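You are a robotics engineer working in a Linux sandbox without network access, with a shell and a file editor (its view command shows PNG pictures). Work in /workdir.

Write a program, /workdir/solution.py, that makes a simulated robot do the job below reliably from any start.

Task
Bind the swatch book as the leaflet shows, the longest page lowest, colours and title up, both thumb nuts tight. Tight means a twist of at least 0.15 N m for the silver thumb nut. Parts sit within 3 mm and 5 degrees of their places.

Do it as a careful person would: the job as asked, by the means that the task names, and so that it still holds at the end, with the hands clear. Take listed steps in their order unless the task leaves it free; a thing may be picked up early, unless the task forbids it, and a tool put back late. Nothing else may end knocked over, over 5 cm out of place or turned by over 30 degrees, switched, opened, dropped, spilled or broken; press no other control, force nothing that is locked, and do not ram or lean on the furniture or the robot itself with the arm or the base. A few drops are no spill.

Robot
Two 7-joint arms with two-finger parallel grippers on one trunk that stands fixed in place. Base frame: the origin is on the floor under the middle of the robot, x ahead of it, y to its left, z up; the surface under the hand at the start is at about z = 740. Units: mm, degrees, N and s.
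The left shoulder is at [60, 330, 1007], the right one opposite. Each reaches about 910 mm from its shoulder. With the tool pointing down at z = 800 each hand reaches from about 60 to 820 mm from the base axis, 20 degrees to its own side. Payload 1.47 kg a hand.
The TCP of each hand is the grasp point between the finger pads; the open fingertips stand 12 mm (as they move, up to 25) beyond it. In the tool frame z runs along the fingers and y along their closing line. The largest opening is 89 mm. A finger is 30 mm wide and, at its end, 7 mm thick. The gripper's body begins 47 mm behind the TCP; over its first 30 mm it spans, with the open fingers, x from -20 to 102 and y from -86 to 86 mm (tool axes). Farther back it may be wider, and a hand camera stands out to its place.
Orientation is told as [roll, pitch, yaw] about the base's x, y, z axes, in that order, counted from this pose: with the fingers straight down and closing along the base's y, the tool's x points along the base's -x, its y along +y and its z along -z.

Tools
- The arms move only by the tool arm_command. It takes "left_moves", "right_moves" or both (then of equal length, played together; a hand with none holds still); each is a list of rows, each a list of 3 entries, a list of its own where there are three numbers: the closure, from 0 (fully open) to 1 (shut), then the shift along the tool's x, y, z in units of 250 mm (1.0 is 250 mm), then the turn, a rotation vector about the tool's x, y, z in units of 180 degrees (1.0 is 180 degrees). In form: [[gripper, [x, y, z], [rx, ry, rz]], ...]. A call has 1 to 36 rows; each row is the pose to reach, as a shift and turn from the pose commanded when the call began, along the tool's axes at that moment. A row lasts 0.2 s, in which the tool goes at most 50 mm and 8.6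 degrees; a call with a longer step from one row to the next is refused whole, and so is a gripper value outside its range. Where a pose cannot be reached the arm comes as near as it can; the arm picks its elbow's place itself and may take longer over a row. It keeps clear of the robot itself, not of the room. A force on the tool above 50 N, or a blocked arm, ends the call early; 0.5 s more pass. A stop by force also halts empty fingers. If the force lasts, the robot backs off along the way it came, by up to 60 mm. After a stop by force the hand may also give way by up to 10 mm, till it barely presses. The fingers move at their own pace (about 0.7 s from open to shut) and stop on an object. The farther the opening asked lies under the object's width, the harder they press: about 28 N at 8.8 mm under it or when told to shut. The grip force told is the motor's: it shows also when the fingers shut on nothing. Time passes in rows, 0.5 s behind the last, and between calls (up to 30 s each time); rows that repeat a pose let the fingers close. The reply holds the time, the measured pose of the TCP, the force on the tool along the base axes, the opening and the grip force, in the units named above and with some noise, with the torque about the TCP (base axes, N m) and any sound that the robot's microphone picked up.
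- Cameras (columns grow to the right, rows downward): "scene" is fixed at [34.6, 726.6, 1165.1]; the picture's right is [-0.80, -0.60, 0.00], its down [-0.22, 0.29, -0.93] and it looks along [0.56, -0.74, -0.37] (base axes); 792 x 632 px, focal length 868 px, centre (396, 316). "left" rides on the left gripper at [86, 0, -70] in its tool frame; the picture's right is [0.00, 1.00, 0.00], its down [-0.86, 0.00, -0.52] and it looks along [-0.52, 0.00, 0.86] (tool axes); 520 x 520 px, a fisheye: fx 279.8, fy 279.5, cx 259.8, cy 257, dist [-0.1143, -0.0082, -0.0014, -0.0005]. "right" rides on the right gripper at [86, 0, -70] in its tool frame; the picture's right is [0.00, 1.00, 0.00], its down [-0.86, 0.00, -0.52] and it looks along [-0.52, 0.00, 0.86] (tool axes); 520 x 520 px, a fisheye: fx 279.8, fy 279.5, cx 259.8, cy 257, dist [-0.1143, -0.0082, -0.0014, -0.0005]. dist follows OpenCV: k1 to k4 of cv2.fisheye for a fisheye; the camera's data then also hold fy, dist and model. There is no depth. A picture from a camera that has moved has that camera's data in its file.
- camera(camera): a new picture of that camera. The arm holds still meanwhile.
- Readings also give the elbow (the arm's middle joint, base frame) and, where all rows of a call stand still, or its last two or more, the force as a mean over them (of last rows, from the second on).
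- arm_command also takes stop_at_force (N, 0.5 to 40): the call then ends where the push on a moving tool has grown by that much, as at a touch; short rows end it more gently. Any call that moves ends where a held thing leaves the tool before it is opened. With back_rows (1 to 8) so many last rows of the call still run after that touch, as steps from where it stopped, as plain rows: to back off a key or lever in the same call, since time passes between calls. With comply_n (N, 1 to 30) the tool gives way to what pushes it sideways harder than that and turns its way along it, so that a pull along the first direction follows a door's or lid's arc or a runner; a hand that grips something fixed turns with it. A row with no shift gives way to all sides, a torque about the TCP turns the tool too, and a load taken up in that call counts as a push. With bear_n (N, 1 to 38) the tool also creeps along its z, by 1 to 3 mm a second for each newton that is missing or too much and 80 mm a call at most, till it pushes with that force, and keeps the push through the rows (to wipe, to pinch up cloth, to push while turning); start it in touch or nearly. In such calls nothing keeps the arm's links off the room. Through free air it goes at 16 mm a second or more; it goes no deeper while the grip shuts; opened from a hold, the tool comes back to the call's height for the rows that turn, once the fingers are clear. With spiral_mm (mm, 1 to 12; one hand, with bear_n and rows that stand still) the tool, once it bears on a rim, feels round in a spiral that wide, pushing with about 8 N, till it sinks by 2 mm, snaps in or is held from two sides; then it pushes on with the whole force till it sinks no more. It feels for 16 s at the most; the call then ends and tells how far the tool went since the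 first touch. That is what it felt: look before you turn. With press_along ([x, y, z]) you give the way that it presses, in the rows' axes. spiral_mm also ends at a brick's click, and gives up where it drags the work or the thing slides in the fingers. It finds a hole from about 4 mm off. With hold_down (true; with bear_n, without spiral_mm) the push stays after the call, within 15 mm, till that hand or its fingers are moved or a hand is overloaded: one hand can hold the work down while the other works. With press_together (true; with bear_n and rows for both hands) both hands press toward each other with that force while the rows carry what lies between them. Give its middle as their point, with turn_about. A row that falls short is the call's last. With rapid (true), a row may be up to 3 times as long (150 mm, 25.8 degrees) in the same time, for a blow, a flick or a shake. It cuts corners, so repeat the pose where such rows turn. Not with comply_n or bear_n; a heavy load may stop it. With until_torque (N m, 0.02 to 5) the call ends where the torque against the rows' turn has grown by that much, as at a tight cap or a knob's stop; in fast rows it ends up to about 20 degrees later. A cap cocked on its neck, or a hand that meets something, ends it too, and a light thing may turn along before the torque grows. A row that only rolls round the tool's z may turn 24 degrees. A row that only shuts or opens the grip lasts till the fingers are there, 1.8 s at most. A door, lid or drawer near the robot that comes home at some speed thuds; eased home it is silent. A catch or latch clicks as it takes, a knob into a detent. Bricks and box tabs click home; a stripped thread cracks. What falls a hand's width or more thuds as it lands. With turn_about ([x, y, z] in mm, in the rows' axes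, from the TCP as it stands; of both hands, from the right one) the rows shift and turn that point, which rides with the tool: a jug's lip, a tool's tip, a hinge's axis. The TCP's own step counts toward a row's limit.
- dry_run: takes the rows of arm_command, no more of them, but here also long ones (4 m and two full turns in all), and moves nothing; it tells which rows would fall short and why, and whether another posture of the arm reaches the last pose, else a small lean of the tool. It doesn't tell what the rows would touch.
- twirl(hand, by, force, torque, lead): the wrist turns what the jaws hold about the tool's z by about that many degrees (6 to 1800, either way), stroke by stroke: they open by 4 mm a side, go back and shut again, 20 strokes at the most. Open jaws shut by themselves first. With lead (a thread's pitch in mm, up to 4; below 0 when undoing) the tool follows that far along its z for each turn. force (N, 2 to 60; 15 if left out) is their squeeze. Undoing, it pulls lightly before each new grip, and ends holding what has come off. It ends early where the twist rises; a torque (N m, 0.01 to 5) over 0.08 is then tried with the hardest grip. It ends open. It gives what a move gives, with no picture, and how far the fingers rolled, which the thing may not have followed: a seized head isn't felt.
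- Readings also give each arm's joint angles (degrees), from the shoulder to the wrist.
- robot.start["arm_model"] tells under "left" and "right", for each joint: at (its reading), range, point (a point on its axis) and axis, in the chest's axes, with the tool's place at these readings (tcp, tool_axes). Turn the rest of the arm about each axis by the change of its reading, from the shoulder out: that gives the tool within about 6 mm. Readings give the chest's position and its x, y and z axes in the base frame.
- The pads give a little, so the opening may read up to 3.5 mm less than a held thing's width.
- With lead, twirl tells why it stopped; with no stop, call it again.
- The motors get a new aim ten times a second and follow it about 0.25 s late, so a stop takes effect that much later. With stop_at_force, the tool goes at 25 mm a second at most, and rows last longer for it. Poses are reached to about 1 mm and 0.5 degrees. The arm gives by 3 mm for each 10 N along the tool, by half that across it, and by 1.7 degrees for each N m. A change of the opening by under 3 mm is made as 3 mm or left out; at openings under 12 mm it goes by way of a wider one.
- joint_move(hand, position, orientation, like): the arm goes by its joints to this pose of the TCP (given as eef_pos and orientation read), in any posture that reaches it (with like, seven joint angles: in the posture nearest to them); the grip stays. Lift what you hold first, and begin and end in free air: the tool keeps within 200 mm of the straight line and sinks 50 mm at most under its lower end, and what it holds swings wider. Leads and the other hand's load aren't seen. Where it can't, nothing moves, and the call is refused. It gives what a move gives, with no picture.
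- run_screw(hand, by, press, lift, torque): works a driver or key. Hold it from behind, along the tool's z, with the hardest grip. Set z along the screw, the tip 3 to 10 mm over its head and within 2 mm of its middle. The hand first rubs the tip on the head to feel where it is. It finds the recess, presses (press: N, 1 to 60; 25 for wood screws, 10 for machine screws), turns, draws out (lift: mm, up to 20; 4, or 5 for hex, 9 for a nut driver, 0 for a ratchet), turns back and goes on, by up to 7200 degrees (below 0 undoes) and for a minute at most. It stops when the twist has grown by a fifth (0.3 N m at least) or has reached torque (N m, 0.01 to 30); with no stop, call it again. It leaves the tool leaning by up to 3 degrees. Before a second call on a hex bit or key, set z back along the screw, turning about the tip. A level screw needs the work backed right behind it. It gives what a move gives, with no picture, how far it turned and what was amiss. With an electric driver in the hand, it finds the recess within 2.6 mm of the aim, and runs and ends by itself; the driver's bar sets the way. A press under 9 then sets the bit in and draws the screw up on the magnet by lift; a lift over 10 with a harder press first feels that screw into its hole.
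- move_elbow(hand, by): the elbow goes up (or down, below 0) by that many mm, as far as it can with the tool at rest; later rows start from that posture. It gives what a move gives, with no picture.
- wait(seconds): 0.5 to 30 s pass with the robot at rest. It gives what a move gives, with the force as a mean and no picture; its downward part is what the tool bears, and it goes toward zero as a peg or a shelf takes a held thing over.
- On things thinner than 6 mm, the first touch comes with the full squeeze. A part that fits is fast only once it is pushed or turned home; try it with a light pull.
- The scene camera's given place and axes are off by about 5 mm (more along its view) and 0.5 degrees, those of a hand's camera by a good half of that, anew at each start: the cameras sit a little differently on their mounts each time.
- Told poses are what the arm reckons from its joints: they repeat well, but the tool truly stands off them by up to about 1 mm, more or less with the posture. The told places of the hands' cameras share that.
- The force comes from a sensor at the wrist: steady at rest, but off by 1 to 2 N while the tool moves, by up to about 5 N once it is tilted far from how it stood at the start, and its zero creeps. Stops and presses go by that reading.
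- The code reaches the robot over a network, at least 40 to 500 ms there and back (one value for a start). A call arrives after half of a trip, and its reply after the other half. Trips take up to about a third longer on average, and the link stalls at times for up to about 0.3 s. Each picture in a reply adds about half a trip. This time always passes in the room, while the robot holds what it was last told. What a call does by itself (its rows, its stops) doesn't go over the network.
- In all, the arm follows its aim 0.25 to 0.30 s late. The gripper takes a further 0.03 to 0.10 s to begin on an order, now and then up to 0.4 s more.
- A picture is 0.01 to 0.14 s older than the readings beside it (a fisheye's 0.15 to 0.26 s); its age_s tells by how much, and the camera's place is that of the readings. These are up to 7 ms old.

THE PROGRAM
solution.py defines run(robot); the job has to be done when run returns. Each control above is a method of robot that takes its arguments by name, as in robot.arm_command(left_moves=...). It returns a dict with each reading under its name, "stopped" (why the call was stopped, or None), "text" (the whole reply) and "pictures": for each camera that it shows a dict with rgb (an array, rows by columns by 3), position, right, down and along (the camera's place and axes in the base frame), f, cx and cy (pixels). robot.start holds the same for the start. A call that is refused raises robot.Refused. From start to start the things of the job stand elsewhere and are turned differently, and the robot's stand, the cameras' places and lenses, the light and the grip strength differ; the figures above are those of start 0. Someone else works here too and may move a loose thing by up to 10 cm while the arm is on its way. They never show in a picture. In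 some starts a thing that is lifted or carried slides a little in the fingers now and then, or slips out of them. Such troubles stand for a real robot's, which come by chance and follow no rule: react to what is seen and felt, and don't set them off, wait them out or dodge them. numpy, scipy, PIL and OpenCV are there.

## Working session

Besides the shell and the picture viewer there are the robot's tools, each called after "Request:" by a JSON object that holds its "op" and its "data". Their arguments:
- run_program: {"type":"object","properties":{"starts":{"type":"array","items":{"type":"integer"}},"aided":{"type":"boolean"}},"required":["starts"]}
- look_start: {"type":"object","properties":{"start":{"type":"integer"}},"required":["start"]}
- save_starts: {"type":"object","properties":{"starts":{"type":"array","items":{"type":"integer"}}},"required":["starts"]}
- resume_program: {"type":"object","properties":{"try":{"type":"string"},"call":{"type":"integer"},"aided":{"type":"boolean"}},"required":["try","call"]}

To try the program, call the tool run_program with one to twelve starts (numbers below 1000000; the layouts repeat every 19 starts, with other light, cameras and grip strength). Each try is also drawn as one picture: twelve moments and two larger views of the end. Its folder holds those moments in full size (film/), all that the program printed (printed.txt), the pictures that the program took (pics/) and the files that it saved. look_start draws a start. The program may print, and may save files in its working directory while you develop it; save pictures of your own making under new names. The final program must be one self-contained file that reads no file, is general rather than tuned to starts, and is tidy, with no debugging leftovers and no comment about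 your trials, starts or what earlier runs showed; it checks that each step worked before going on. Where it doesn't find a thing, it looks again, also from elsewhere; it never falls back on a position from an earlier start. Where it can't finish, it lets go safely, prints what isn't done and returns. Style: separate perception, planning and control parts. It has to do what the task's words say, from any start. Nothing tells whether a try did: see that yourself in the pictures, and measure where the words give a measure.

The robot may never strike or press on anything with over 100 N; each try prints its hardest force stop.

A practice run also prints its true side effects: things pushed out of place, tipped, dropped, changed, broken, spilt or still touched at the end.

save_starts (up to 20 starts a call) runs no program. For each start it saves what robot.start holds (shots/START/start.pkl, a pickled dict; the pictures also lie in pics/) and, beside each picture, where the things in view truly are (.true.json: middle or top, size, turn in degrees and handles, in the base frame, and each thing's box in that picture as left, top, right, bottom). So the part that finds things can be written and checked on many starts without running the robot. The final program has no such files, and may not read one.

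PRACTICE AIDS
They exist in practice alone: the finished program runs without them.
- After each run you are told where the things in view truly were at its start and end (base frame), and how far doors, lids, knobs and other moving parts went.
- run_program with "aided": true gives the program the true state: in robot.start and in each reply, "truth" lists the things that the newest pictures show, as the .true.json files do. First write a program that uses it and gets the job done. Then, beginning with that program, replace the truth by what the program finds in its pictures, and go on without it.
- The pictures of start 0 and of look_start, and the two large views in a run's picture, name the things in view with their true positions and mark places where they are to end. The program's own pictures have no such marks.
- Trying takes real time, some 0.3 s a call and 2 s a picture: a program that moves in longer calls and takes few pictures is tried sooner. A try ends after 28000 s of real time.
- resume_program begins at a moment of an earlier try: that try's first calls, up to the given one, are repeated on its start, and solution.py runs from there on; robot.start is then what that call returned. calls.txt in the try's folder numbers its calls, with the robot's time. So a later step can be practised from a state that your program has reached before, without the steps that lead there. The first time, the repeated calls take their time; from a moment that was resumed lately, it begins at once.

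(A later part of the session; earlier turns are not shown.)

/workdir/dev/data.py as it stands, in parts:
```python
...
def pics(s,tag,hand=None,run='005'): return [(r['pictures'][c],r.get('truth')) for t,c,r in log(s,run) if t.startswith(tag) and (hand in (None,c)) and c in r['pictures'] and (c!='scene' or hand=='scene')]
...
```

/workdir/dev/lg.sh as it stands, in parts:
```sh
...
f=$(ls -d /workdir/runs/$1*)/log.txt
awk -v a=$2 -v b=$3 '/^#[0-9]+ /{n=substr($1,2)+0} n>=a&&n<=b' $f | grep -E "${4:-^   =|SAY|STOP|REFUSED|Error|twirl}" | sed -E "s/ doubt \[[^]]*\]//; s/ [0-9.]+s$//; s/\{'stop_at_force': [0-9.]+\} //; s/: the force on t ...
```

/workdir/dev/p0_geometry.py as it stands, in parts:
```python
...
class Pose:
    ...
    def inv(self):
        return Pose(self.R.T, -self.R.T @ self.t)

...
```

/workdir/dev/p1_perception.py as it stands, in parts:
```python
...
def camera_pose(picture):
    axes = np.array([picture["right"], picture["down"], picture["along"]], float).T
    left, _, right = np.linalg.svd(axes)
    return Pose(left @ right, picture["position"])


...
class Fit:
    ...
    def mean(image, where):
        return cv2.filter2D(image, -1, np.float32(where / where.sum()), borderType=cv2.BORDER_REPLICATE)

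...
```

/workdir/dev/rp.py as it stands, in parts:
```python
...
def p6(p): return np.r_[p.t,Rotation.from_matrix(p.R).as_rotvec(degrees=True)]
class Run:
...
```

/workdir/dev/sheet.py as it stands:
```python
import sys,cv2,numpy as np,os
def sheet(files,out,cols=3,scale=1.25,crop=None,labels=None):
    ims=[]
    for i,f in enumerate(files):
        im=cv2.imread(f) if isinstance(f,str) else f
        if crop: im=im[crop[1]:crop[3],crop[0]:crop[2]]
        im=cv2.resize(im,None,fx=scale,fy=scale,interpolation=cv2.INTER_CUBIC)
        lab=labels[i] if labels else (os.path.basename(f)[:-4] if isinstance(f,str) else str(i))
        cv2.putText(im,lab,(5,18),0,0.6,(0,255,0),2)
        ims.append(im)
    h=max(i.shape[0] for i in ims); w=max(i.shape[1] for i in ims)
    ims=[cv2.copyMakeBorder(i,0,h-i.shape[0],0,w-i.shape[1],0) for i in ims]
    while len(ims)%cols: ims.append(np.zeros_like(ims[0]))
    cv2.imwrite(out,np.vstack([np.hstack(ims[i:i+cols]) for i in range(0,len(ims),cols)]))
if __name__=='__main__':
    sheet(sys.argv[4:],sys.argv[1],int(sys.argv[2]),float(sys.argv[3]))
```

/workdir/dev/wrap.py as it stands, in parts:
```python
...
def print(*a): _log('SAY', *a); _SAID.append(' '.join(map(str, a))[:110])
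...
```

```bash
cd /workdir/dev && grep -n "SAY" ../runs/011_start20/log.txt; n=$(grep -n "fetch_nut" ../runs/011_start20/log.txt | head -1 | cut -d: -f1); sed -n "$n,\$p" ../runs/011_start20/log.txt | grep -E "^   =|SAY|STOP|REFUSED|twirl|hold_book|set_jaws" | sed -E "s/ doubt \[[^]]*\]//; s/ [0-9.]+s$//; s/\{'stop_at_force': [0-9.]+\} //; s/: the force on the tool.*//; s/ \((left|right) hand\)//; s/, / /g; s/<fasten//; s/\{'bear_n.*//" | cut -c1-210 | head -90
```

```text
290:SAY To tighten the left thumb nut: the nut sits askew in the fingers
324:SAY To tighten the left thumb nut: the thumb nut isn't in the fingers
450:SAY To tighten the left thumb nut: the right arm fell short
481:SAY To tighten the left thumb nut: the right arm fell short
512:SAY To tighten the left thumb nut: the right arm fell short
543:SAY To tighten the left thumb nut: the right arm fell short
   = best_nut_fit<examine_nut [518.2 215.6 761.1] yaw 151.3 tilt 2.5 out 0.94 marks 1.00 n 120
   = fit_nut<examine_nut [518.2 215.7 761.0] yaw 151.3 tilt 0.0 out 0.93 marks 0.97 n 120 moved [0.0 0.0 -0.0]
#218 t393.3/651 l 1 set_jaws<take<pick<fetch_nut pos [519.2 215.9 842.3] rpy [-0.1 0.1 25.8] w 40.5 F [0.0 0.4 -0.1] J [28 11 -14 126 4 43 -143]   
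#223 t403.1/663 l 1 set_jaws<take<pick<fetch_nut pos [518.5 215.5 773.9] rpy [0.0 -0.2 45.3] w 23.7 F [0.1 0.5 -0.2] J [28 19 -14 128 8 33 -126]   
#227 t418.6/695 l 18 feel<gauge_nut<start_nut pos [643.0 107.6 795.5] rpy [-0.1 0.1 -66.0] w 23.1 F [0.1 0.2 0.0] J [55 53 -48 84 42 61 111] STOP stopped in row 17
   = fit_nut<<genexpr> [644.7 104.2 784.2] yaw -66.0 tilt 0.1 out 0.88 marks 1.00 n 48 moved [-0.0 -0.0 0.0]
   = fit_nut<<genexpr> [644.7 104.3 784.2] yaw -66.0 tilt 0.1 out 0.88 marks 1.00 n 48 moved [-0.0 -0.0 0.0]
   = fit_held_nut<fit_load [644.7 104.2 784.2] yaw -66.0 tilt 0.1 out 0.88 marks 1.00 n 48 held [-3.7 0.2 11.3]
   = fit_nut<<genexpr> [636.7 140.2 805.9] yaw -63.2 tilt 0.2 out 0.86 marks 1.00 n 48 moved [-0.0 -0.1 0.0]
   = fit_nut<<genexpr> [636.7 140.2 805.9] yaw -63.2 tilt 0.4 out 0.86 marks 1.00 n 48 moved [-0.1 -0.1 0.0]
   = fit_held_nut<fit_load [636.7 140.2 805.9] yaw -63.2 tilt 0.2 out 0.86 marks 1.00 n 48 held [-4.1 -0.0 11.3]
   = fit_plate<sight_load book back [628.0 87.0 754.2] yaw -76.8 tilt 0.0 out 0.91 marks 0.91 n 163 moved [0.3 -0.5 0.1]
SAY To tighten the left thumb nut: the nut sits askew in the fingers
#236 t436.7/750 l 20 feel<put_down<lay_aside<recover pos [507.6 207.5 773.3] rpy [-0.1 -0.1 162.2] w 23.1 F [-0.1 0.5 0.2] J [48 21 -32 129 20 34 -17] STOP stopped in row 17
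#237 t438.2/754 l 1 set_jaws<let_go<put_down<lay_aside<recover pos [507.6 207.5 773.2] rpy [-0.2 -0.1 162.2] w 33.3 F [0.1 0.4 -0.1] J [48 21 -32 129 20 34 -17]   
   = best_plate_fit<locate cover [647.1 92.6 770.4] yaw -77.0 tilt 0.6 out 0.81 marks 1.00 n 248
   = fit_plate<locate_book book back [627.6 87.3 754.6] yaw -76.9 tilt 0.1 out 0.70 marks 0.70 n 138 moved [-0.1 -0.7 0.3]
   = fit_nut<nut_height [636.4 140.5 783.2] yaw -76.9 tilt 0.1 out 0.21 marks 0.15 n 60 moved [0.1 -0.2 -1.4]
   = fit_nut<nut_height [636.4 140.7 787.7] yaw -76.9 tilt 0.0 out 0.16 marks 0.31 n 60 moved [0.1 0.0 0.1]
   = fit_nut<nut_height [636.3 140.6 787.9] yaw -76.9 tilt 0.0 out 0.15 marks 0.31 n 60 moved [0.1 -0.0 -2.7]
   = best_nut_fit<examine_nut [508.2 207.8 760.8] yaw 121.8 tilt 4.8 out 1.00 marks 0.90 n 120
   = fit_nut<examine_nut [508.3 207.7 761.0] yaw 121.8 tilt 0.0 out 0.96 marks 1.00 n 120 moved [0.0 -0.0 0.3]
#253 t469.1/796 l 1 set_jaws<take<pick<fetch_nut pos [503.6 209.4 841.2] rpy [0.4 0.1 24.8] w 40.5 F [0.1 0.4 -0.2] J [2 9 12 128 -3 42 -137]   
#259 t481.3/812 l 1 set_jaws<take<pick<fetch_nut pos [508.6 207.7 774.8] rpy [-0.2 -0.3 89.9] w 14.4 F [0.0 0.4 -0.3] J [9 18 5 129 -4 32 -71]   
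SAY To tighten the left thumb nut: the thumb nut isn't in the fingers
   = best_plate_fit<locate cover [647.4 92.2 770.9] yaw -77.0 tilt 0.9 out 0.80 marks 1.00 n 248
   = fit_plate<locate_book book back [627.8 87.1 754.7] yaw -76.8 tilt 0.1 out 0.79 marks 0.79 n 122 moved [-0.3 -0.4 -0.0]
   = fit_nut<nut_height [636.4 140.3 784.3] yaw -76.8 tilt 0.0 out 0.28 marks 0.01 n 60 moved [0.0 -0.2 -0.4]
   = fit_nut<nut_height [636.5 140.5 787.9] yaw -76.8 tilt 0.0 out 0.21 marks 0.30 n 60 moved [0.1 0.1 0.1]
   = fit_nut<nut_height [636.5 140.5 788.0] yaw -76.8 tilt 0.0 out 0.16 marks 0.30 n 60 moved [0.1 0.0 -2.7]
   = nut_candidates<find_nuts [(1.41 [498.0 265.0]) (1.38 [681.0 186.0]) (0.68 [830.0 -282.0]) (0.67 [862.0 -227.0]) (0.66 [624.0 101.0]) (0.65 [480.0 371.0]) (0.65 [629.0 290.0]) (0.64 [797.0 167.0]) (0.64 [61
   = best_nut_fit<examine_nut [498.3 265.3 761.2] yaw -8.3 tilt 5.2 out 1.00 marks 0.97 n 120
   = fit_nut<examine_nut [498.3 265.3 761.3] yaw -8.3 tilt 0.0 out 1.00 marks 1.00 n 120 moved [0.0 0.0 0.2]
   = best_nut_fit<examine_nut [498.3 265.5 760.3] yaw 151.1 tilt 4.1 out 1.00 marks 0.90 n 120
   = fit_nut<examine_nut [498.4 265.5 760.5] yaw 151.1 tilt 0.0 out 0.97 marks 0.97 n 120 moved [0.1 -0.0 0.2]
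#287 t535.9/886 l 1 set_jaws<take<pick<fetch_nut pos [497.9 265.2 841.0] rpy [0.0 0.1 31.7] w 40.5 F [0.0 0.6 -0.2] J [-3 6 11 132 -1 41 -138]   
#292 t547.1/900 l 1 set_jaws<take<pick<fetch_nut pos [498.5 265.7 774.2] rpy [-0.1 -0.1 104.9] w 23.1 F [0.1 0.5 -0.1] J [2 15 5 134 -3 30 -64]   
#296 t559.6/930 l 18 feel<gauge_nut<start_nut pos [644.4 107.9 801.3] rpy [-0.2 0.0 -65.8] w 23.1 F [0.3 0.5 0.2] J [34 42 -17 86 14 53 126] STOP stopped in row 14
   = fit_nut<<genexpr> [644.7 107.3 784.2] yaw -65.8 tilt 0.2 out 0.71 marks 1.00 n 48 moved [0.0 -0.1 -0.0]
   = fit_nut<<genexpr> [644.7 107.3 784.2] yaw -65.8 tilt 1.5 out 0.82 marks 1.00 n 48 moved [0.0 -0.0 -0.0]
   = fit_held_nut<fit_load [644.7 107.3 784.2] yaw -65.8 tilt 0.2 out 0.71 marks 1.00 n 48 held [-0.7 0.1 17.1]
   = fit_nut<<genexpr> [636.6 140.0 805.9] yaw -63.4 tilt 0.1 out 0.76 marks 1.00 n 48 moved [-0.0 -0.1 -0.0]
   = fit_nut<<genexpr> [636.7 140.0 805.9] yaw -63.4 tilt 1.8 out 0.86 marks 1.00 n 48 moved [0.0 -0.1 -0.0]
   = fit_held_nut<fit_load [636.6 140.0 805.9] yaw -63.4 tilt 0.1 out 0.76 marks 1.00 n 48 held [-1.1 0.0 17.1]
   = fit_plate<sight_load book back [627.9 87.0 754.4] yaw -76.9 tilt 0.0 out 0.93 marks 0.93 n 170 moved [0.1 -0.1 0.2]
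#307 t574.2/966 l 10 feel<start_nut pos [636.3 141.8 806.8] rpy [0.1 -0.1 -63.4] w 23.1 F [0.1 0.5 0.3] J [33 38 -19 92 15 51 125] STOP stopped in row 10
   = fit_nut<<genexpr> [636.8 141.2 789.7] yaw -63.4 tilt 0.1 out 0.47 marks 1.00 n 48 moved [-0.0 0.1 -0.0]
   = fit_nut<<genexpr> [636.9 141.1 789.7] yaw -63.4 tilt 2.5 out 0.81 marks 1.00 n 48 moved [0.0 -0.0 -0.0]
   = fit_held_nut<fit_load [636.8 141.2 789.7] yaw -63.4 tilt 0.1 out 0.47 marks 1.00 n 48 held [-0.7 0.1 17.1]
#310 t577.9/978 r 1 set_jaws<hold_book pos [488.1 -499.8 957.8] rpy [-0.1 -0.3 -131.7] w 0.0 F [-0.2 0.2 -0.2] J [-5 -1 -15 119 0 61 -69]   
#311 t581.7/993 r 13 move<travel<arrive<hold_book pos [623.4 19.6 817.5] rpy [-32.0 -0.1 -166.9] w 0.0 F [0.3 -0.2 -1.5] J [17 44 7 82 33 52 -11]   
#312 t583.1/997 r 2 move<travel<arrive<hold_book pos [623.4 19.0 802.8] rpy [-32.1 0.1 -167.0] w 0.0 F [0.3 -0.5 -0.4] J [17 45 8 83 34 50 -12]   
#313 t587.2/1011 r 17 feel<hold_book pos [623.5 19.9 785.7] rpy [-32.1 0.2 -167.0] w 0.0 F [-0.1 -0.1 -0.4] J [17 47 8 83 34 49 -13] STOP stopped in row 15
#314 t589.2/1020 r 5 hold_book pos [624.0 19.9 784.0] rpy [-32.4 0.7 -166.9] w 0.0 F [-5.0 -3.5 11.6] J [17 47 8 83 34 48 -14] 
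#315 t597.1/1059 l twirl run_down pos [636.1 141.3 806.8] rpy [-0.1 0.3 161.5] w 35.7 F [0.1 0.5 -0.3] J [12 36 6 93 -5 50 2]   rolled 135.0 T [-0.06 0.02 0.0]
#317 t609.7/1107 l twirl run_down pos [636.5 142.6 804.6] rpy [-0.2 -0.2 161.9] w 36.0 F [0.0 0.4 -0.2] J [12 37 6 92 -5 50 3]   rolled 135.0 T [-0.06 0.01 0.01]
#319 t622.6/1157 l twirl run_down pos [634.9 142.1 803.8] rpy [0.3 0.0 161.7] w 35.7 F [0.1 0.6 -0.1] J [12 36 6 93 -4 50 2]   rolled 135.0 T [-0.09 0.03 0.01]
#321 t635.1/1205 l twirl run_down pos [636.2 142.0 803.4] rpy [-0.2 0.1 161.8] w 36.0 F [0.3 0.5 -0.3] J [13 36 6 93 -5 50 3]   rolled 135.0 T [-0.07 0.05 0.0]
#323 t648.0/1252 l twirl run_down pos [635.7 142.7 803.2] rpy [0.0 -0.1 161.8] w 35.7 F [0.1 0.5 -0.2] J [12 37 6 93 -4 50 2]   rolled 135.0 T [-0.07 0.02 0.0]
#325 t660.5/1298 l twirl run_down pos [634.9 141.9 803.3] rpy [0.0 -0.1 161.8] w 36.0 F [0.1 0.6 -0.3] J [13 36 6 93 -4 50 2]   rolled 135.0 T [-0.09 0.02 0.0]
#327 t673.5/1362 l twirl run_down pos [635.9 142.6 802.4] rpy [0.2 -0.1 161.8] w 35.7 F [0.1 0.5 -0.1] J [12 37 6 93 -4 50 2]   rolled 135.0 T [-0.07 0.02 0.0]
#329 t686.0/1407 l twirl run_down pos [635.2 142.7 803.1] rpy [0.0 0.2 161.8] w 36.0 F [0.2 0.5 -0.3] J [12 36 6 93 -4 49 2]   rolled 135.0 T [-0.07 0.04 0.01]
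#331 t698.9/1456 l twirl run_down pos [635.3 142.5 801.4] rpy [-0.2 0.1 161.8] w 35.7 F [0.1 0.7 -0.4] J [13 36 6 93 -5 49 3]   rolled 135.0 T [-0.09 0.02 0.0]
#333 t711.5/1504 l twirl run_down pos [634.9 141.9 801.9] rpy [0.0 -0.2 161.7] w 36.0 F [0.2 0.6 -0.3] J [13 37 6 93 -4 50 2]   rolled 135.0 T [-0.08 0.04 0.0]
#335 t724.1/1555 l twirl run_down pos [635.7 142.8 800.9] rpy [0.1 -0.1 161.9] w 35.7 F [0.2 0.6 -0.2] J [12 37 6 93 -4 50 2]   rolled 135.0 T [-0.09 0.04 0.0]
#337 t737.0/1612 l twirl run_down pos [634.7 143.0 800.5] rpy [0.1 0.1 161.6] w 36.0 F [0.2 0.6 -0.2] J [12 36 6 93 -4 49 2]   rolled 135.0 T [-0.08 0.05 0.0]
#339 t750.0/1673 l twirl run_down pos [635.6 142.5 800.4] rpy [0.1 0.0 161.9] w 35.7 F [0.1 0.5 -0.3] J [13 37 6 93 -4 49 2]   rolled 135.0 T [-0.07 0.03 0.0]
#341 t763.0/1725 l twirl run_down pos [634.9 142.9 799.7] rpy [0.0 0.2 162.1] w 36.0 F [0.1 0.7 -0.2] J [13 37 6 93 -4 49 3]   rolled 135.0 T [-0.11 0.04 0.0]
#343 t775.9/1776 l twirl run_down pos [635.6 141.8 799.7] rpy [-0.1 0.0 161.4] w 35.7 F [0.1 0.7 -0.1] J [13 37 6 93 -5 49 2]   rolled 135.0 T [-0.11 0.04 0.0]
#345 t788.7/1828 l twirl run_down pos [635.5 142.3 798.7] rpy [0.0 0.0 162.0] w 36.3 F [0.0 0.8 -0.2] J [13 37 6 93 -4 49 3]   rolled 135.0 T [-0.12 0.02 0.0]
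#347 t802.3/1892 l twirl run_down pos [636.7 141.3 800.3] rpy [0.2 -0.1 161.7] w 36.0 F [0.1 0.8 -0.3] J [13 37 6 92 -4 50 2]   rolled 135.0 T [-0.12 0.03 -0.01]
#349 t816.5/1949 l twirl run_down pos [636.9 141.5 798.9] rpy [-0.2 0.1 162.0] w 36.0 F [0.2 0.8 -0.4] J [13 37 5 93 -5 49 3]   rolled 135.0 T [-0.12 0.05 0.0]
#351 t830.5/2005 l twirl run_down pos [636.8 141.4 800.6] rpy [-0.1 -0.1 161.7] w 36.0 F [0.0 0.8 -0.3] J [13 37 6 92 -4 50 2]   rolled 135.0 T [-0.11 0.02 0.0]
#353 t844.6/2069 l twirl run_down pos [637.6 142.4 799.2] rpy [-0.1 0.0 162.0] w 36.0 F [0.0 0.7 -0.2] J [13 37 6 92 -4 49 3]   rolled 135.0 T [-0.11 0.02 0.0]
#355 t859.3/2127 l twirl run_down pos [635.9 141.9 799.1] rpy [0.0 0.1 161.5] w 36.0 F [0.2 1.0 -0.2] J [13 37 6 93 -4 49 2]   rolled 135.0 T [-0.14 0.05 0.0]
#357 t873.0/2191 l twirl run_down pos [637.3 142.6 799.7] rpy [0.3 -0.3 162.0] w 36.0 F [0.2 0.9 -0.3] J [12 37 6 92 -4 50 2]   rolled 135.0 T [-0.13 0.04 0.01]
#359 t887.3/2256 l twirl run_down pos [636.0 142.2 799.2] rpy [-0.3 0.3 161.7] w 36.0 F [0.1 0.8 -0.3] J [13 37 5 93 -5 49 2]   rolled 135.0 T [-0.12 0.03 0.01]
#361 t901.7/2325 l twirl run_down pos [636.8 142.1 799.8] rpy [0.3 -0.2 162.0] w 36.0 F [0.2 0.9 -0.5] J [13 37 6 92 -4 50 2]   rolled 135.0 T [-0.13 0.05 0.0]
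SAY To tighten the left thumb nut: the right arm fell short
   = best_plate_fit<locate cover [646.8 92.4 770.7] yaw -76.3 tilt 1.2 out 0.77 marks 1.00 n 248
   = fit_plate<locate_book book back [627.7 87.5 754.7] yaw -77.3 tilt 0.0 out 0.86 marks 0.86 n 134 moved [0.0 0.1 0.2]
   = fit_nut<nut_height [636.4 140.5 783.3] yaw -77.3 tilt 0.2 out 1.00 marks 0.65 n 60 moved [-0.2 -0.3 -1.4]
   = fit_nut<nut_height [636.5 140.5 783.6] yaw -77.3 tilt 0.0 out 0.85 marks 1.00 n 60 moved [-0.2 -0.3 -4.0]
   = fit_nut<nut_height [636.7 140.9 791.9] yaw -77.3 tilt 0.0 out 0.15 marks 0.00 n 60 moved [0.0 0.1 1.3]
#374 t928.5/2379 l 1 set_jaws pos [648.2 92.3 830.4] rpy [0.0 -0.1 103.3] w 36.0 F [0.2 0.9 -0.4] J [21 40 0 82 0 57 -54]   
#378 t938.4/2392 r 1 set_jaws<hold_book pos [489.7 -498.4 958.9] rpy [0.2 -0.5 -131.6] w 0.0 F [-0.1 0.0 -0.4] J [-3 -1 -17 119 -1 61 -68]   
#379 t942.8/2397 r 13 move<travel<arrive<hold_book pos [623.1 18.7 818.5] rpy [-32.1 0.0 -167.4] w 0.0 F [0.1 0.0 -1.7] J [18 44 6 83 35 52 -11]   
#380 t944.9/2399 r 2 move<travel<arrive<hold_book pos [622.4 20.5 802.7] rpy [-32.1 0.0 -167.3] w 0.0 F [0.1 -0.2 -1.4] J [18 45 6 83 35 50 -12]   
#381 t948.9/2406 r 17 feel<hold_book pos [622.4 21.3 786.1] rpy [-32.1 0.0 -167.3] w 0.0 F [0.0 -0.2 -0.4] J [18 47 7 83 35 49 -13] STOP stopped in row 15
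#382 t950.8/2414 r 5 hold_book pos [623.7 21.9 784.5] rpy [-32.4 0.5 -167.2] w 0.0 F [-4.7 -3.1 11.1] J [18 47 7 83 36 48 -14] 
```

```bash
cd /workdir/dev && cat > lg.sh <<'E'
#!/bin/bash
# lg.sh RUN FROM TO [pattern]: condensed log between two call numbers
f=$(ls -d /workdir/runs/$1)/log.txt
awk -v a=$2 -v b=$3 '/^#[0-9]+ /{n=substr($1,2)+0} n>=a&&n<=b' $f | grep -v genexpr | grep -E "${4:-^   =|SAY|STOP|REFUSED|Error|twirl}" | sed -E "s/ doubt \[[^]]*\]//; s/ [0-9.]+s$//; s/\{'stop_at_force': [0-9.]+\} //; s/: the force on the tool changed.*//; s/ \((left|right) hand\)//; s/, / /g; s/<(fasten|thread)//; s/\{'bear_n.*\}//; s/move<travel<//; s/ t([0-9]+)\.[0-9]\/[0-9]+/ t\1/; s/ +$//" | cut -c1-${W:-200}
E
./lg.sh 011_start20 361 366 .; ./lg.sh 011_start20 383 386 .; grep -c sound ../runs/011*/log.txt; echo; grep -n SAY ../runs/011_start26/log.txt;  W=170 ./lg.sh 011_start26 200 480 'SAY|twirl|hold_book|held_nut|sight_load |feel<start|set_jaws<take'
```

```text
#361 t901 l twirl run_down pos [636.8 142.1 799.8] rpy [0.3 -0.2 162.0] w 36.0 F [0.2 0.9 -0.5] J [13 37 6 92 -4 50 2]   rolled 135.0 T [-0.13 0.05 0.0]
#362 t906 l 18 move<run_down pos [636.1 140.8 799.4] rpy [0.0 -0.2 -63.1] w 36.0 F [0.2 0.8 -0.4] J [34 39 -19 92 16 50 125]
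#363 t907 l 2 move<rise pos [636.1 140.2 816.3] rpy [0.0 -0.2 -63.3] w 36.0 F [0.2 1.0 -0.5] J [34 37 -20 92 15 52 125]
#364 t909 r 3 move<rise pos [623.3 19.1 805.9] rpy [-32.1 0.2 -167.0] w 0.0 F [-0.1 -0.2 -1.7] J [17 45 8 83 33 50 -12]
SAY To tighten the left thumb nut: the right arm fell short
#365 t911 l 3 straighten<recover pos [636.2 140.0 916.7] rpy [0.0 -0.2 -63.3] w 36.0 F [0.1 0.9 -0.3] J [35 30 -22 86 12 65 127]
#366 t915 l joint_move straighten<recover pos [509.3 230.3 966.8] rpy [0.0 0.2 137.4] w 36.0 F [0.1 1.0 -0.6] J [20 -1 -7 119 0 62 -30]
#383 t961 l twirl run_down pos [636.9 143.2 799.8] rpy [0.3 -0.1 161.4] w 36.0 F [0.1 1.0 -0.5] J [16 37 1 92 0 49 0]   rolled 135.0 T [-0.14 0.03 0.01]
#384 t966 l 18 move<run_down pos [636.8 140.5 799.9] rpy [0.0 -0.2 -62.9] w 36.0 F [-0.1 1.0 -0.2] J [37 40 -24 92 19 51 123]
#385 t982 l twirl run_down pos [638.1 143.1 800.1] rpy [0.0 -0.2 -160.2] w 35.7 F [0.0 1.2 -0.6] J [22 37 -5 92 4 50 35]  STOP the twist at the wrist rose to the torque asked for rolled 91.0 T [-0.17 
#386 t986 l 13 move<run_down pos [636.2 140.1 800.2] rpy [-0.2 0.1 -62.7] w 35.7 F [0.0 1.1 -0.5] J [37 39 -23 92 18 52 124]
../runs/011_start20/log.txt:0
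../runs/011_start21/log.txt:0
../runs/011_start26/log.txt:0
../runs/011_start31/log.txt:0

471:SAY To tighten the right thumb nut: the book isn't where it was
518:SAY To tighten the right thumb nut: the nut isn't where it was
714:SAY To tighten the right thumb nut: no loose thumb nut was found
913:SAY To tighten the right thumb nut: no loose thumb nut was found
#242 t338 l 1 set_jaws<take<pick<fetch_nut pos [305.4 244.9 836.0] rpy [-0.1 -0.1 -148.9] w 39.6 F [-0.1 0.0 0.3] J [21 -30 -2 168 -2 42 51]
#247 t346 l 1 set_jaws<take<pick<fetch_nut pos [310.4 244.9 773.2] rpy [-0.2 0.2 -177.5] w 24.1 F [0.1 0.0 0.1] J [26 -13 -9 170 -6 23 25]
#263 t370 l 1 set_jaws<take<pick<fetch_nut pos [364.4 241.9 841.4] rpy [0.0 0.2 23.8] w 40.0 F [0.0 -0.1 0.1] J [33 -18 -18 157 -8 40 -133]
#268 t380 l 1 set_jaws<take<pick<fetch_nut pos [368.4 239.8 773.8] rpy [-0.4 0.1 90.0] w 23.3 F [-0.1 -0.2 0.3] J [25 -3 -9 159 -1 23 -72]
   = fit_held_nut<fit_load [477.1 -4.6 784.2] yaw -83.8 tilt 0.4 out 0.40 marks 1.00 n 50 held [-0.0 0.2 11.6]
   = fit_held_nut<fit_load [478.9 26.9 804.9] yaw -80.8 tilt 0.3 out 0.54 marks 1.00 n 48 held [0.0 -0.1 11.6]
   = fit_plate<sight_load book back [454.7 -21.5 754.3] yaw -94.1 tilt 0.0 out 0.87 marks 0.87 n 175 moved [0.1 -0.2 0.1]
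#280 t399 l 10 feel<start_nut pos [479.3 27.3 801.3] rpy [-0.1 0.2 -80.8] w 23.3 F [0.4 -0.4 0.3] J [41 22 -5 116 3 41 132] STOP stopped in row 10
   = fit_held_nut<fit_load [478.4 26.6 789.8] yaw -80.8 tilt 0.3 out 0.75 marks 1.00 n 48 held [-0.5 -0.0 11.6]
#283 t401 r 1 set_jaws<hold_book pos [489.0 -500.6 956.5] rpy [0.2 0.0 -131.7] w 0.0 F [0.0 0.1 -0.2] J [3 -1 -24 119 0 60 -69]
#284 t404 r 10 arrive<hold_book pos [429.7 -84.1 816.2] rpy [-31.8 0.0 175.8] w 0.0 F [0.9 0.5 0.4] J [26 6 0 142 64 30 -25]
#285 t405 r 2 arrive<hold_book pos [431.0 -84.6 803.8] rpy [-31.9 0.0 175.9] w 0.0 F [0.6 0.4 0.3] J [25 8 1 141 66 29 -28]
#286 t409 r 17 feel<hold_book pos [431.2 -84.8 786.1] rpy [-31.9 0.1 175.9] w 0.0 F [0.6 0.2 1.3] J [25 11 1 140 71 28 -33] STOP stopped in row 15
#287 t410 r 5 hold_book pos [431.6 -84.3 784.4] rpy [-32.2 0.5 176.1] w 0.0 F [-3.0 -1.6 12.8] J [25 11 1 140 72 28 -34]
#288 t418 l twirl run_down pos [478.2 27.3 801.0] rpy [0.2 -0.2 144.1] w 35.1 F [0.0 -0.3 0.2] J [19 23 16 117 -9 41 6]   rolled 135.0 T [0.04 0.0 0.01]
#290 t430 l twirl run_down pos [478.5 28.2 804.4] rpy [0.0 0.0 144.0] w 35.9 F [0.1 -0.3 0.0] J [20 22 16 117 -9 41 6]   rolled 135.0 T [0.04 0.01 0.0]
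#292 t442 l twirl run_down pos [478.3 28.5 804.2] rpy [-0.2 0.1 144.1] w 35.5 F [0.2 -0.3 0.0] J [20 22 15 117 -9 41 6]   rolled 135.0 T [0.03 0.01 0.01]
#294 t453 l twirl run_down pos [478.6 28.0 803.5] rpy [-0.2 -0.1 144.3] w 35.9 F [0.1 -0.3 0.1] J [21 22 15 117 -9 41 6]   rolled 135.0 T [0.04 0.0 0.0]
#296 t466 l twirl run_down pos [478.5 28.2 803.2] rpy [0.1 -0.1 144.0] w 35.5 F [0.1 -0.4 0.1] J [21 22 15 117 -8 41 5]   rolled 135.0 T [0.05 0.01 0.01]
#298 t478 l twirl run_down pos [477.6 27.9 802.9] rpy [0.0 -0.1 144.1] w 35.9 F [0.1 -0.3 0.1] J [21 22 15 117 -8 41 6]   rolled 135.0 T [0.03 0.02 0.0]
#300 t490 l twirl run_down pos [478.2 28.3 802.2] rpy [0.2 0.0 144.4] w 35.5 F [0.0 -0.2 0.0] J [21 22 14 117 -8 40 6]   rolled 135.0 T [0.03 0.0 0.0]
#302 t501 l twirl run_down pos [479.2 28.6 802.2] rpy [-0.1 0.2 143.9] w 35.9 F [0.0 -0.2 0.1] J [21 22 14 117 -8 40 5]   rolled 135.0 T [0.03 0.0 0.0]
#304 t513 l twirl run_down pos [478.3 28.2 801.7] rpy [0.1 0.1 144.2] w 35.5 F [0.1 -0.1 0.2] J [21 22 14 117 -8 40 5]   rolled 135.0 T [0.0 0.0 0.01]
#306 t525 l twirl run_down pos [477.6 28.5 801.5] rpy [0.0 -0.1 144.2] w 35.9 F [0.2 -0.3 0.1] J [21 22 14 117 -8 40 6]   rolled 135.0 T [0.05 0.01 0.02]
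#308 t537 l twirl run_down pos [477.6 29.1 800.7] rpy [-0.1 -0.1 143.7] w 35.5 F [0.1 -0.4 0.1] J [21 22 14 117 -8 40 5]   rolled 135.0 T [0.05 0.01 0.01]
#310 t549 l twirl run_down pos [478.2 28.2 801.2] rpy [-0.1 -0.1 144.4] w 35.9 F [0.2 -0.2 0.1] J [22 22 14 117 -8 40 6]   rolled 135.0 T [0.01 0.01 0.02]
#312 t561 l twirl run_down pos [478.2 28.2 800.2] rpy [0.1 0.2 143.9] w 35.5 F [0.0 -0.1 0.2] J [21 22 14 117 -8 40 5]   rolled 135.0 T [0.01 0.0 0.0]
#314 t573 l twirl run_down pos [478.1 27.9 799.7] rpy [0.1 0.0 144.3] w 35.9 F [0.2 -0.4 0.0] J [22 23 14 117 -8 40 6]   rolled 135.0 T [0.04 0.02 0.01]
#316 t585 l twirl run_down pos [478.5 28.5 799.6] rpy [-0.1 -0.1 144.1] w 35.5 F [0.0 -0.1 0.1] J [22 23 14 117 -8 40 5]   rolled 135.0 T [0.01 0.0 0.01]
#318 t597 l twirl run_down pos [478.0 28.5 799.4] rpy [-0.1 0.1 144.0] w 36.3 F [0.0 -0.3 -0.1] J [22 22 14 117 -8 40 5]   rolled 135.0 T [0.04 -0.01 0.01]
#320 t614 l twirl run_down pos [478.8 26.7 799.5] rpy [0.1 0.3 -99.0] w 36.3 F [0.1 -0.5 0.1] J [41 22 -5 117 3 40 114]  STOP the twist at the wrist rose to the torque as
#322 t628 l twirl run_down pos [478.7 26.8 800.1] rpy [0.1 -0.2 -105.8] w 36.3 F [0.2 -0.3 0.0] J [40 22 -4 117 2 40 108]  STOP the twist at the wrist rose to the torque 
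#341 t657 r 1 set_jaws<take<pick<fetch_nut pos [308.0 -28.5 841.8] rpy [-0.2 -0.3 10.5] w 39.6 F [0.2 0.3 -0.2] J [39 -3 11 143 0 39 -140]
#347 t667 r 1 set_jaws<take<pick<fetch_nut pos [308.2 -29.0 775.6] rpy [0.0 0.4 -60.2] w 24.1 F [0.2 0.1 0.0] J [37 7 12 145 -2 27 -67]
   = fit_held_nut<fit_load [476.5 -39.7 784.0] yaw 80.0 tilt 0.2 out 0.47 marks 1.00 n 52 held [-0.0 -0.5 13.4]
   = fit_held_nut<fit_load [474.0 -71.3 805.3] yaw 76.8 tilt 0.2 out 0.56 marks 1.00 n 52 held [-0.4 -0.4 13.5]
   = fit_plate<sight_load book back [455.5 -20.3 754.0] yaw -93.2 tilt 0.0 out 0.87 marks 0.87 n 157 moved [-0.4 0.2 0.1]
#360 t688 r 10 feel<start_nut pos [472.3 -71.8 803.1] rpy [-0.2 -0.3 77.3] w 24.1 F [0.4 0.1 0.2] J [45 17 -13 124 6 37 129] STOP stopped in row 9
   = fit_held_nut<fit_load [473.1 -70.8 789.6] yaw 77.3 tilt 0.3 out 0.59 marks 1.00 n 52 held [-1.1 -0.5 13.5]
   = fit_held_nut<fit_load [475.9 -32.8 783.9] yaw 80.0 tilt 0.2 out 0.69 marks 1.00 n 50 held [-6.5 -0.3 18.7]
   = fit_held_nut<fit_load [472.7 -70.2 804.8] yaw 77.2 tilt 8.0 out 0.93 marks 1.00 n 50 held [-7.4 -0.5 18.7]
   = fit_plate<sight_load book back [454.8 -19.9 754.0] yaw -92.2 tilt 0.0 out 0.30 marks 0.30 n 159 moved [-0.7 0.4 0.1]
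SAY To tighten the right thumb nut: the book isn't where it was
SAY To tighten the right thumb nut: the nut isn't where it was
```

```bash
cd /workdir/dev && n=$(grep -n "SAY" ../runs/011_start21/log.txt | head -1 | cut -d: -f1); c=$(head -$n ../runs/011_start21/log.txt | grep -oE "^#[0-9]+" | tail -1 | tr -d '#'); grep SAY ../runs/011_start21/log.txt | head -5; W=190 ./lg.sh 011_start21 $((c-14)) $((c+24)) .; echo; W=150 ./lg.sh 011_start31 0 400 'SAY|twirl|held_nut' | awk 'NR<6||NR>18' | head -20
```

```text
SAY To thread the cover: the cover isn't in the fingers
SAY To thread the cover: the cover isn't in the fingers
SAY To thread the cover: the fingers met something beside the cover
SAY To thread the cover: the fingers met something beside the cover
SAY To thread the cover: the fingers met something beside the cover
#204 t283 l 1 look_from<locate<locate_book pos [651.0 75.1 825.8] rpy [-0.2 0.1 102.2] w 88.9 F [0.1 0.1 0.0] J [36 43 -19 79 15 58 -62]
#205 t284 l 1 look<look_from<locate<locate_book pos [651.0 75.2 825.6] rpy [-0.2 0.1 102.3] w 88.9 F [0.1 0.0 0.0] J [36 43 -19 79 15 58 -62]
#206 PIC 37 left look<look_from<locate<locate_book
   = best_plate_fit<locate pink page [652.2 75.3 766.2] yaw -77.4 tilt 0.8 out 1.00 marks 0.66 n 176
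   = fit_plate<locate_book book back [636.1 72.0 754.1] yaw -77.4 tilt 0.1 out 0.96 marks 0.96 n 95 moved [-0.7 0.1 0.2]
#207 t287 l 12 move<park<engage<nearest_arm pos [488.6 499.2 958.7] rpy [0.0 0.2 131.7] w 88.9 F [-0.2 -0.5 -0.3] J [20 -1 -42 119 0 61 -69]
#208 t290 r 12 look_from<locate pos [790.3 -93.6 817.4] rpy [14.8 1.7 -78.6] w 88.9 F [0.5 0.1 0.0] J [19 62 -2 49 2 53 -84]
#209 t291 r 1 look_from<locate pos [791.5 -94.5 820.3] rpy [14.9 1.7 -78.1] w 88.9 F [0.2 -0.4 -0.2] J [18 62 -2 48 2 53 -84]
#210 t292 r 1 look<look_from<locate pos [791.5 -94.3 820.7] rpy [14.9 1.7 -78.1] w 88.9 F [0.1 -0.1 -0.1] J [18 62 -2 48 2 53 -84]
#211 PIC 38 right look<look_from<locate
   = best_plate_fit<locate cover [809.3 -89.2 762.8] yaw -78.5 tilt 0.6 out 0.87 marks 1.00 n 248
#212 t293 r 1 set_jaws<take<pick pos [791.5 -94.3 820.6] rpy [14.9 1.7 -78.1] w 43.3 F [0.2 -0.2 -0.1] J [18 62 -2 48 2 53 -84]
#213 t294 r 1 take<pick pos [797.0 -91.9 823.3] rpy [18.0 0.0 -78.7] w 43.3 F [0.3 -0.1 -0.1] J [20 61 -3 52 1 48 -83]
#214 t295 r 3 take<pick pos [796.4 -91.0 802.2] rpy [18.1 0.1 -78.7] w 43.3 F [0.7 -0.2 0.1] J [20 62 -3 53 1 45 -82]
#215 t296 r 1 settle<take<pick pos [795.9 -92.0 801.4] rpy [18.0 0.1 -78.7] w 43.3 F [0.5 0.0 0.0] J [20 62 -3 54 1 45 -83]
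#216 t300 r 16 feel<take<pick pos [803.0 -90.7 779.2] rpy [18.0 0.1 -78.7] w 43.3 F [0.1 -0.7 0.5] J [19 67 -3 48 1 46 -82]
#217 t301 r 1 take<pick pos [802.4 -90.4 780.3] rpy [18.0 0.1 -78.7] w 43.3 F [0.4 -0.2 0.1] J [20 67 -3 49 1 46 -82]
#218 t302 r 1 set_jaws<take<pick pos [803.7 -90.7 783.7] rpy [18.4 0.1 -78.2] w 17.6 F [0.4 -0.2 3.7] J [19 66 -3 49 1 45 -83]
SAY To thread the cover: the cover isn't in the fingers
#219 t304 l joint_move straighten<recover pos [509.8 229.6 966.9] rpy [-0.2 -0.1 137.2] w 88.9 F [0.0 -0.3 0.0] J [34 -1 -22 118 0 62 -29]
#220 t305 r 4 move<rise<straighten<recover pos [802.6 -90.5 817.5] rpy [18.0 0.1 -78.2] w 17.2 F [0.1 0.1 -0.4] J [19 63 -3 48 0 49 -83]
#221 t306 r 3 straighten<recover pos [802.2 -90.6 915.2] rpy [20.7 0.0 -78.6] w 17.2 F [0.7 -0.3 -0.4] J [19 55 -3 49 0 54 -82]
#222 t308 r joint_move straighten<recover pos [509.8 -229.9 967.0] rpy [0.1 0.0 -137.5] w 17.2 F [0.8 -0.1 -0.1] J [14 -1 -1 118 0 62 -29]
#223 t310 l 7 move<park<engage<nearest_arm pos [488.8 501.0 956.3] rpy [0.1 0.2 132.0] w 88.9 F [-0.3 0.0 0.0] J [17 -1 -38 119 0 61 -69]
#224 t313 r 9 look_from<locate pos [793.4 -94.1 820.5] rpy [15.8 1.8 -78.1] w 88.9 F [0.2 -0.3 -0.6] J [14 62 7 50 -7 51 -80]
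#225 t314 r 1 look<look_from<locate pos [793.2 -93.8 821.0] rpy [15.9 1.8 -78.2] w 88.9 F [0.4 0.1 -0.2] J [14 62 7 50 -7 51 -80]
#226 PIC 39 right look<look_from<locate
   = best_plate_fit<locate cover [812.8 -87.3 762.7] yaw -86.6 tilt 0.6 out 0.93 marks 1.00 n 248
#227 t315 r 1 set_jaws<take<pick pos [793.2 -93.8 821.0] rpy [15.9 1.8 -78.2] w 43.3 F [0.6 -0.1 -0.1] J [14 62 7 50 -7 51 -80]
#228 t317 r 2 take<pick pos [798.5 -87.8 824.9] rpy [19.9 -0.2 -86.7] w 43.3 F [0.4 0.1 -0.1] J [18 60 2 53 -9 46 -68]
#229 t318 r 3 take<pick pos [798.7 -88.8 800.1] rpy [20.1 0.2 -86.7] w 43.3 F [0.0 0.1 0.2] J [18 62 2 55 -10 43 -68]
#230 t319 r 1 settle<take<pick pos [797.7 -87.9 800.6] rpy [20.1 0.2 -86.6] w 43.3 F [0.3 0.3 -0.3] J [18 62 2 55 -10 43 -68]
#231 t319 r 1 settle<take<pick pos [798.8 -88.6 800.1] rpy [20.0 0.2 -86.7] w 43.3 F [0.7 0.0 0.1] J [18 62 2 55 -10 43 -68]
#232 t320 r 1 settle<take<pick pos [797.7 -87.9 801.3] rpy [20.1 0.2 -86.6] w 43.3 F [0.4 0.2 0.0] J [18 62 2 55 -10 43 -68]
#233 t321 r 1 settle<take<pick pos [798.4 -88.7 800.9] rpy [20.0 0.2 -86.6] w 43.3 F [0.3 -0.2 -0.5] J [18 62 2 55 -10 43 -68]
#234 t325 r 16 feel<take<pick pos [806.4 -87.8 779.7] rpy [20.0 0.2 -86.6] w 43.3 F [-0.3 0.4 1.3] J [18 67 2 49 -9 44 -68]
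#235 t326 r 1 take<pick pos [806.3 -87.8 779.7] rpy [20.0 0.2 -86.7] w 43.3 F [0.8 0.5 0.9] J [18 67 2 49 -9 44 -68]
#236 t327 r 1 set_jaws<take<pick pos [806.1 -87.9 779.7] rpy [20.0 0.2 -86.7] w 26.1 F [0.6 0.1 0.1] J [18 67 2 49 -10 44 -68]
#237 t329 r 4 move<rise<take<pick pos [806.2 -87.9 822.7] rpy [20.1 0.2 -86.7] w 14.8 F [0.3 0.1 -0.2] J [18 63 2 49 -9 48 -69]  STOP stopped in row 4: the held thing left the tool; the comm
SAY To thread the cover: the cover isn't in the fingers
#238 t330 l joint_move straighten<recover pos [509.4 229.1 967.5] rpy [-0.1 0.0 137.3] w 88.9 F [0.1 -0.2 0.0] J [31 -1 -18 118 0 62 -29]
#239 t333 r 3 straighten<recover pos [806.7 -87.8 916.7] rpy [21.9 0.5 -86.7] w 17.9 F [0.3 0.0 -0.3] J [17 56 3 47 -9 55 -70]
#240 t335 r joint_move straighten<recover pos [510.5 -229.2 967.2] rpy [-0.1 -0.1 -137.5] w 17.9 F [0.5 0.1 -0.4] J [14 -1 -1 118 0 63 -29]
#241 t338 l 7 move<park<engage<nearest_arm pos [489.8 500.9 956.9] rpy [0.2 0.1 131.7] w 88.9 F [0.1 0.3 -0.2] J [14 0 -35 119 0 61 -69]
#242 t340 r 8 look_from<locate pos [797.6 -92.7 824.8] rpy [15.7 3.9 -85.9] w 88.5 F [-0.2 0.6 1.4] J [15 63 6 47 -6 53 -73]

   = fit_held_nut<fit_load [576.7 148.8 784.3] yaw -64.3 tilt 0.2 out 0.71 marks 1.00 n 50 held [-1.1 0.0 13.9]
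   = fit_held_nut<fit_load [569.4 182.2 806.4] yaw -61.3 tilt 0.3 out 0.89 marks 1.00 n 50 held [-0.7 0.0 13.9]
   = fit_held_nut<fit_load [569.5 180.4 790.1] yaw -61.3 tilt 0.2 out 0.77 marks 1.00 n 50 held [-0.5 0.2 14.0]
```

```bash
cd /workdir/dev && cat > a.py <<'E'
from rp import *
R=Run('011_start26')
for h in ('left','right'):
    a=np.array([p6(R.state[k][0].inv()@camera_pose(R.pics[k][3])) for k in range(len(R.pics)) if R.pics[k][1]==h])
    print(h,len(a),a.mean(0),a.std(0),np.abs(a-a.mean(0)).max(0))
print({k:v for k,v in R.pics[3][3].items() if k!='rgb'})
E
python a.py; W=170 ./lg.sh 011_start26 372 402 '^   =|SAY|PIC|STOP'
```

```text
left 65 [ 85.56   0.41 -69.27 -24.41 -24.45  87.64] [0.17 0.15 0.16 0.09 0.07 0.04] [0.43 0.36 0.38 0.2  0.19 0.09]
right 122 [ 85.94   0.35 -70.89 -24.38 -24.38  87.65] [0.16 0.17 0.16 0.08 0.08 0.04] [0.44 0.41 0.64 0.17 0.18 0.12]
{'position': array([439.7,  97.8, 988.1]), 'right': array([-1.  ,  0.02, -0.  ]), 'down': array([0.01, 0.86, 0.52]), 'along': array([ 0.01,  0.52, -0.86]), 'f': 279.8, 'cx': 259.8, 'cy': 257.0, 'fy': 279.5, 'dist': array([-0.11, -0.01, -0.  , -0.  ]), 'model': 'fisheye', 'age_s': 0.21}
#375 t708 r 20 feel<put_down<lay_aside<recover pos [353.1 -21.5 802.1] rpy [-0.1 -8.1 -134.3] w 23.3 F [0.1 -0.4 0.9] J [38 12 8 129 -2 45 2] STOP stopped in row 3
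#384 PIC 64 right look<look_from<locate<locate_book
   = best_plate_fit<locate cover None
#387 PIC 65 right look<look_from<search<locate<locate_book
   = search_plate<search cover None
#390 PIC 66 left look<look_from<overviews<search<locate<locate_book
#393 PIC 67 right look<look_from<overviews<search<locate<locate_book
   = search_plate<search cover [310.0 -58.0 765.3] yaw 44.7 tilt 2.0 out 0.86 marks 1.00 n 210
#397 PIC 68 right look<look_from<locate<locate_book
   = best_plate_fit<locate cover [313.3 -59.1 767.5] yaw 43.7 tilt 1.7 out 0.71 marks 1.00 n 248
   = fit_plate<locate_book book back [325.1 -74.4 754.4] yaw 43.5 tilt 0.1 out 0.57 marks 0.57 n 157 moved [-2.2 -0.4 2.3]
   = fit_nut<nut_height [473.2 -71.3 784.0] yaw -93.2 tilt 0.0 out 0.00 marks 0.00 n 0 moved [0.0 0.0 0.0]
   = fit_nut<nut_height [473.2 -71.3 787.0] yaw -93.2 tilt 0.0 out 0.00 marks 0.00 n 0 moved [0.0 0.0 0.0]
   = fit_nut<nut_height [473.2 -71.3 790.0] yaw -93.2 tilt 0.0 out 0.00 marks 0.00 n 0 moved [0.0 0.0 0.0]
#400 PIC 69 right look<look_from<examine_nut<fetch_nut
```

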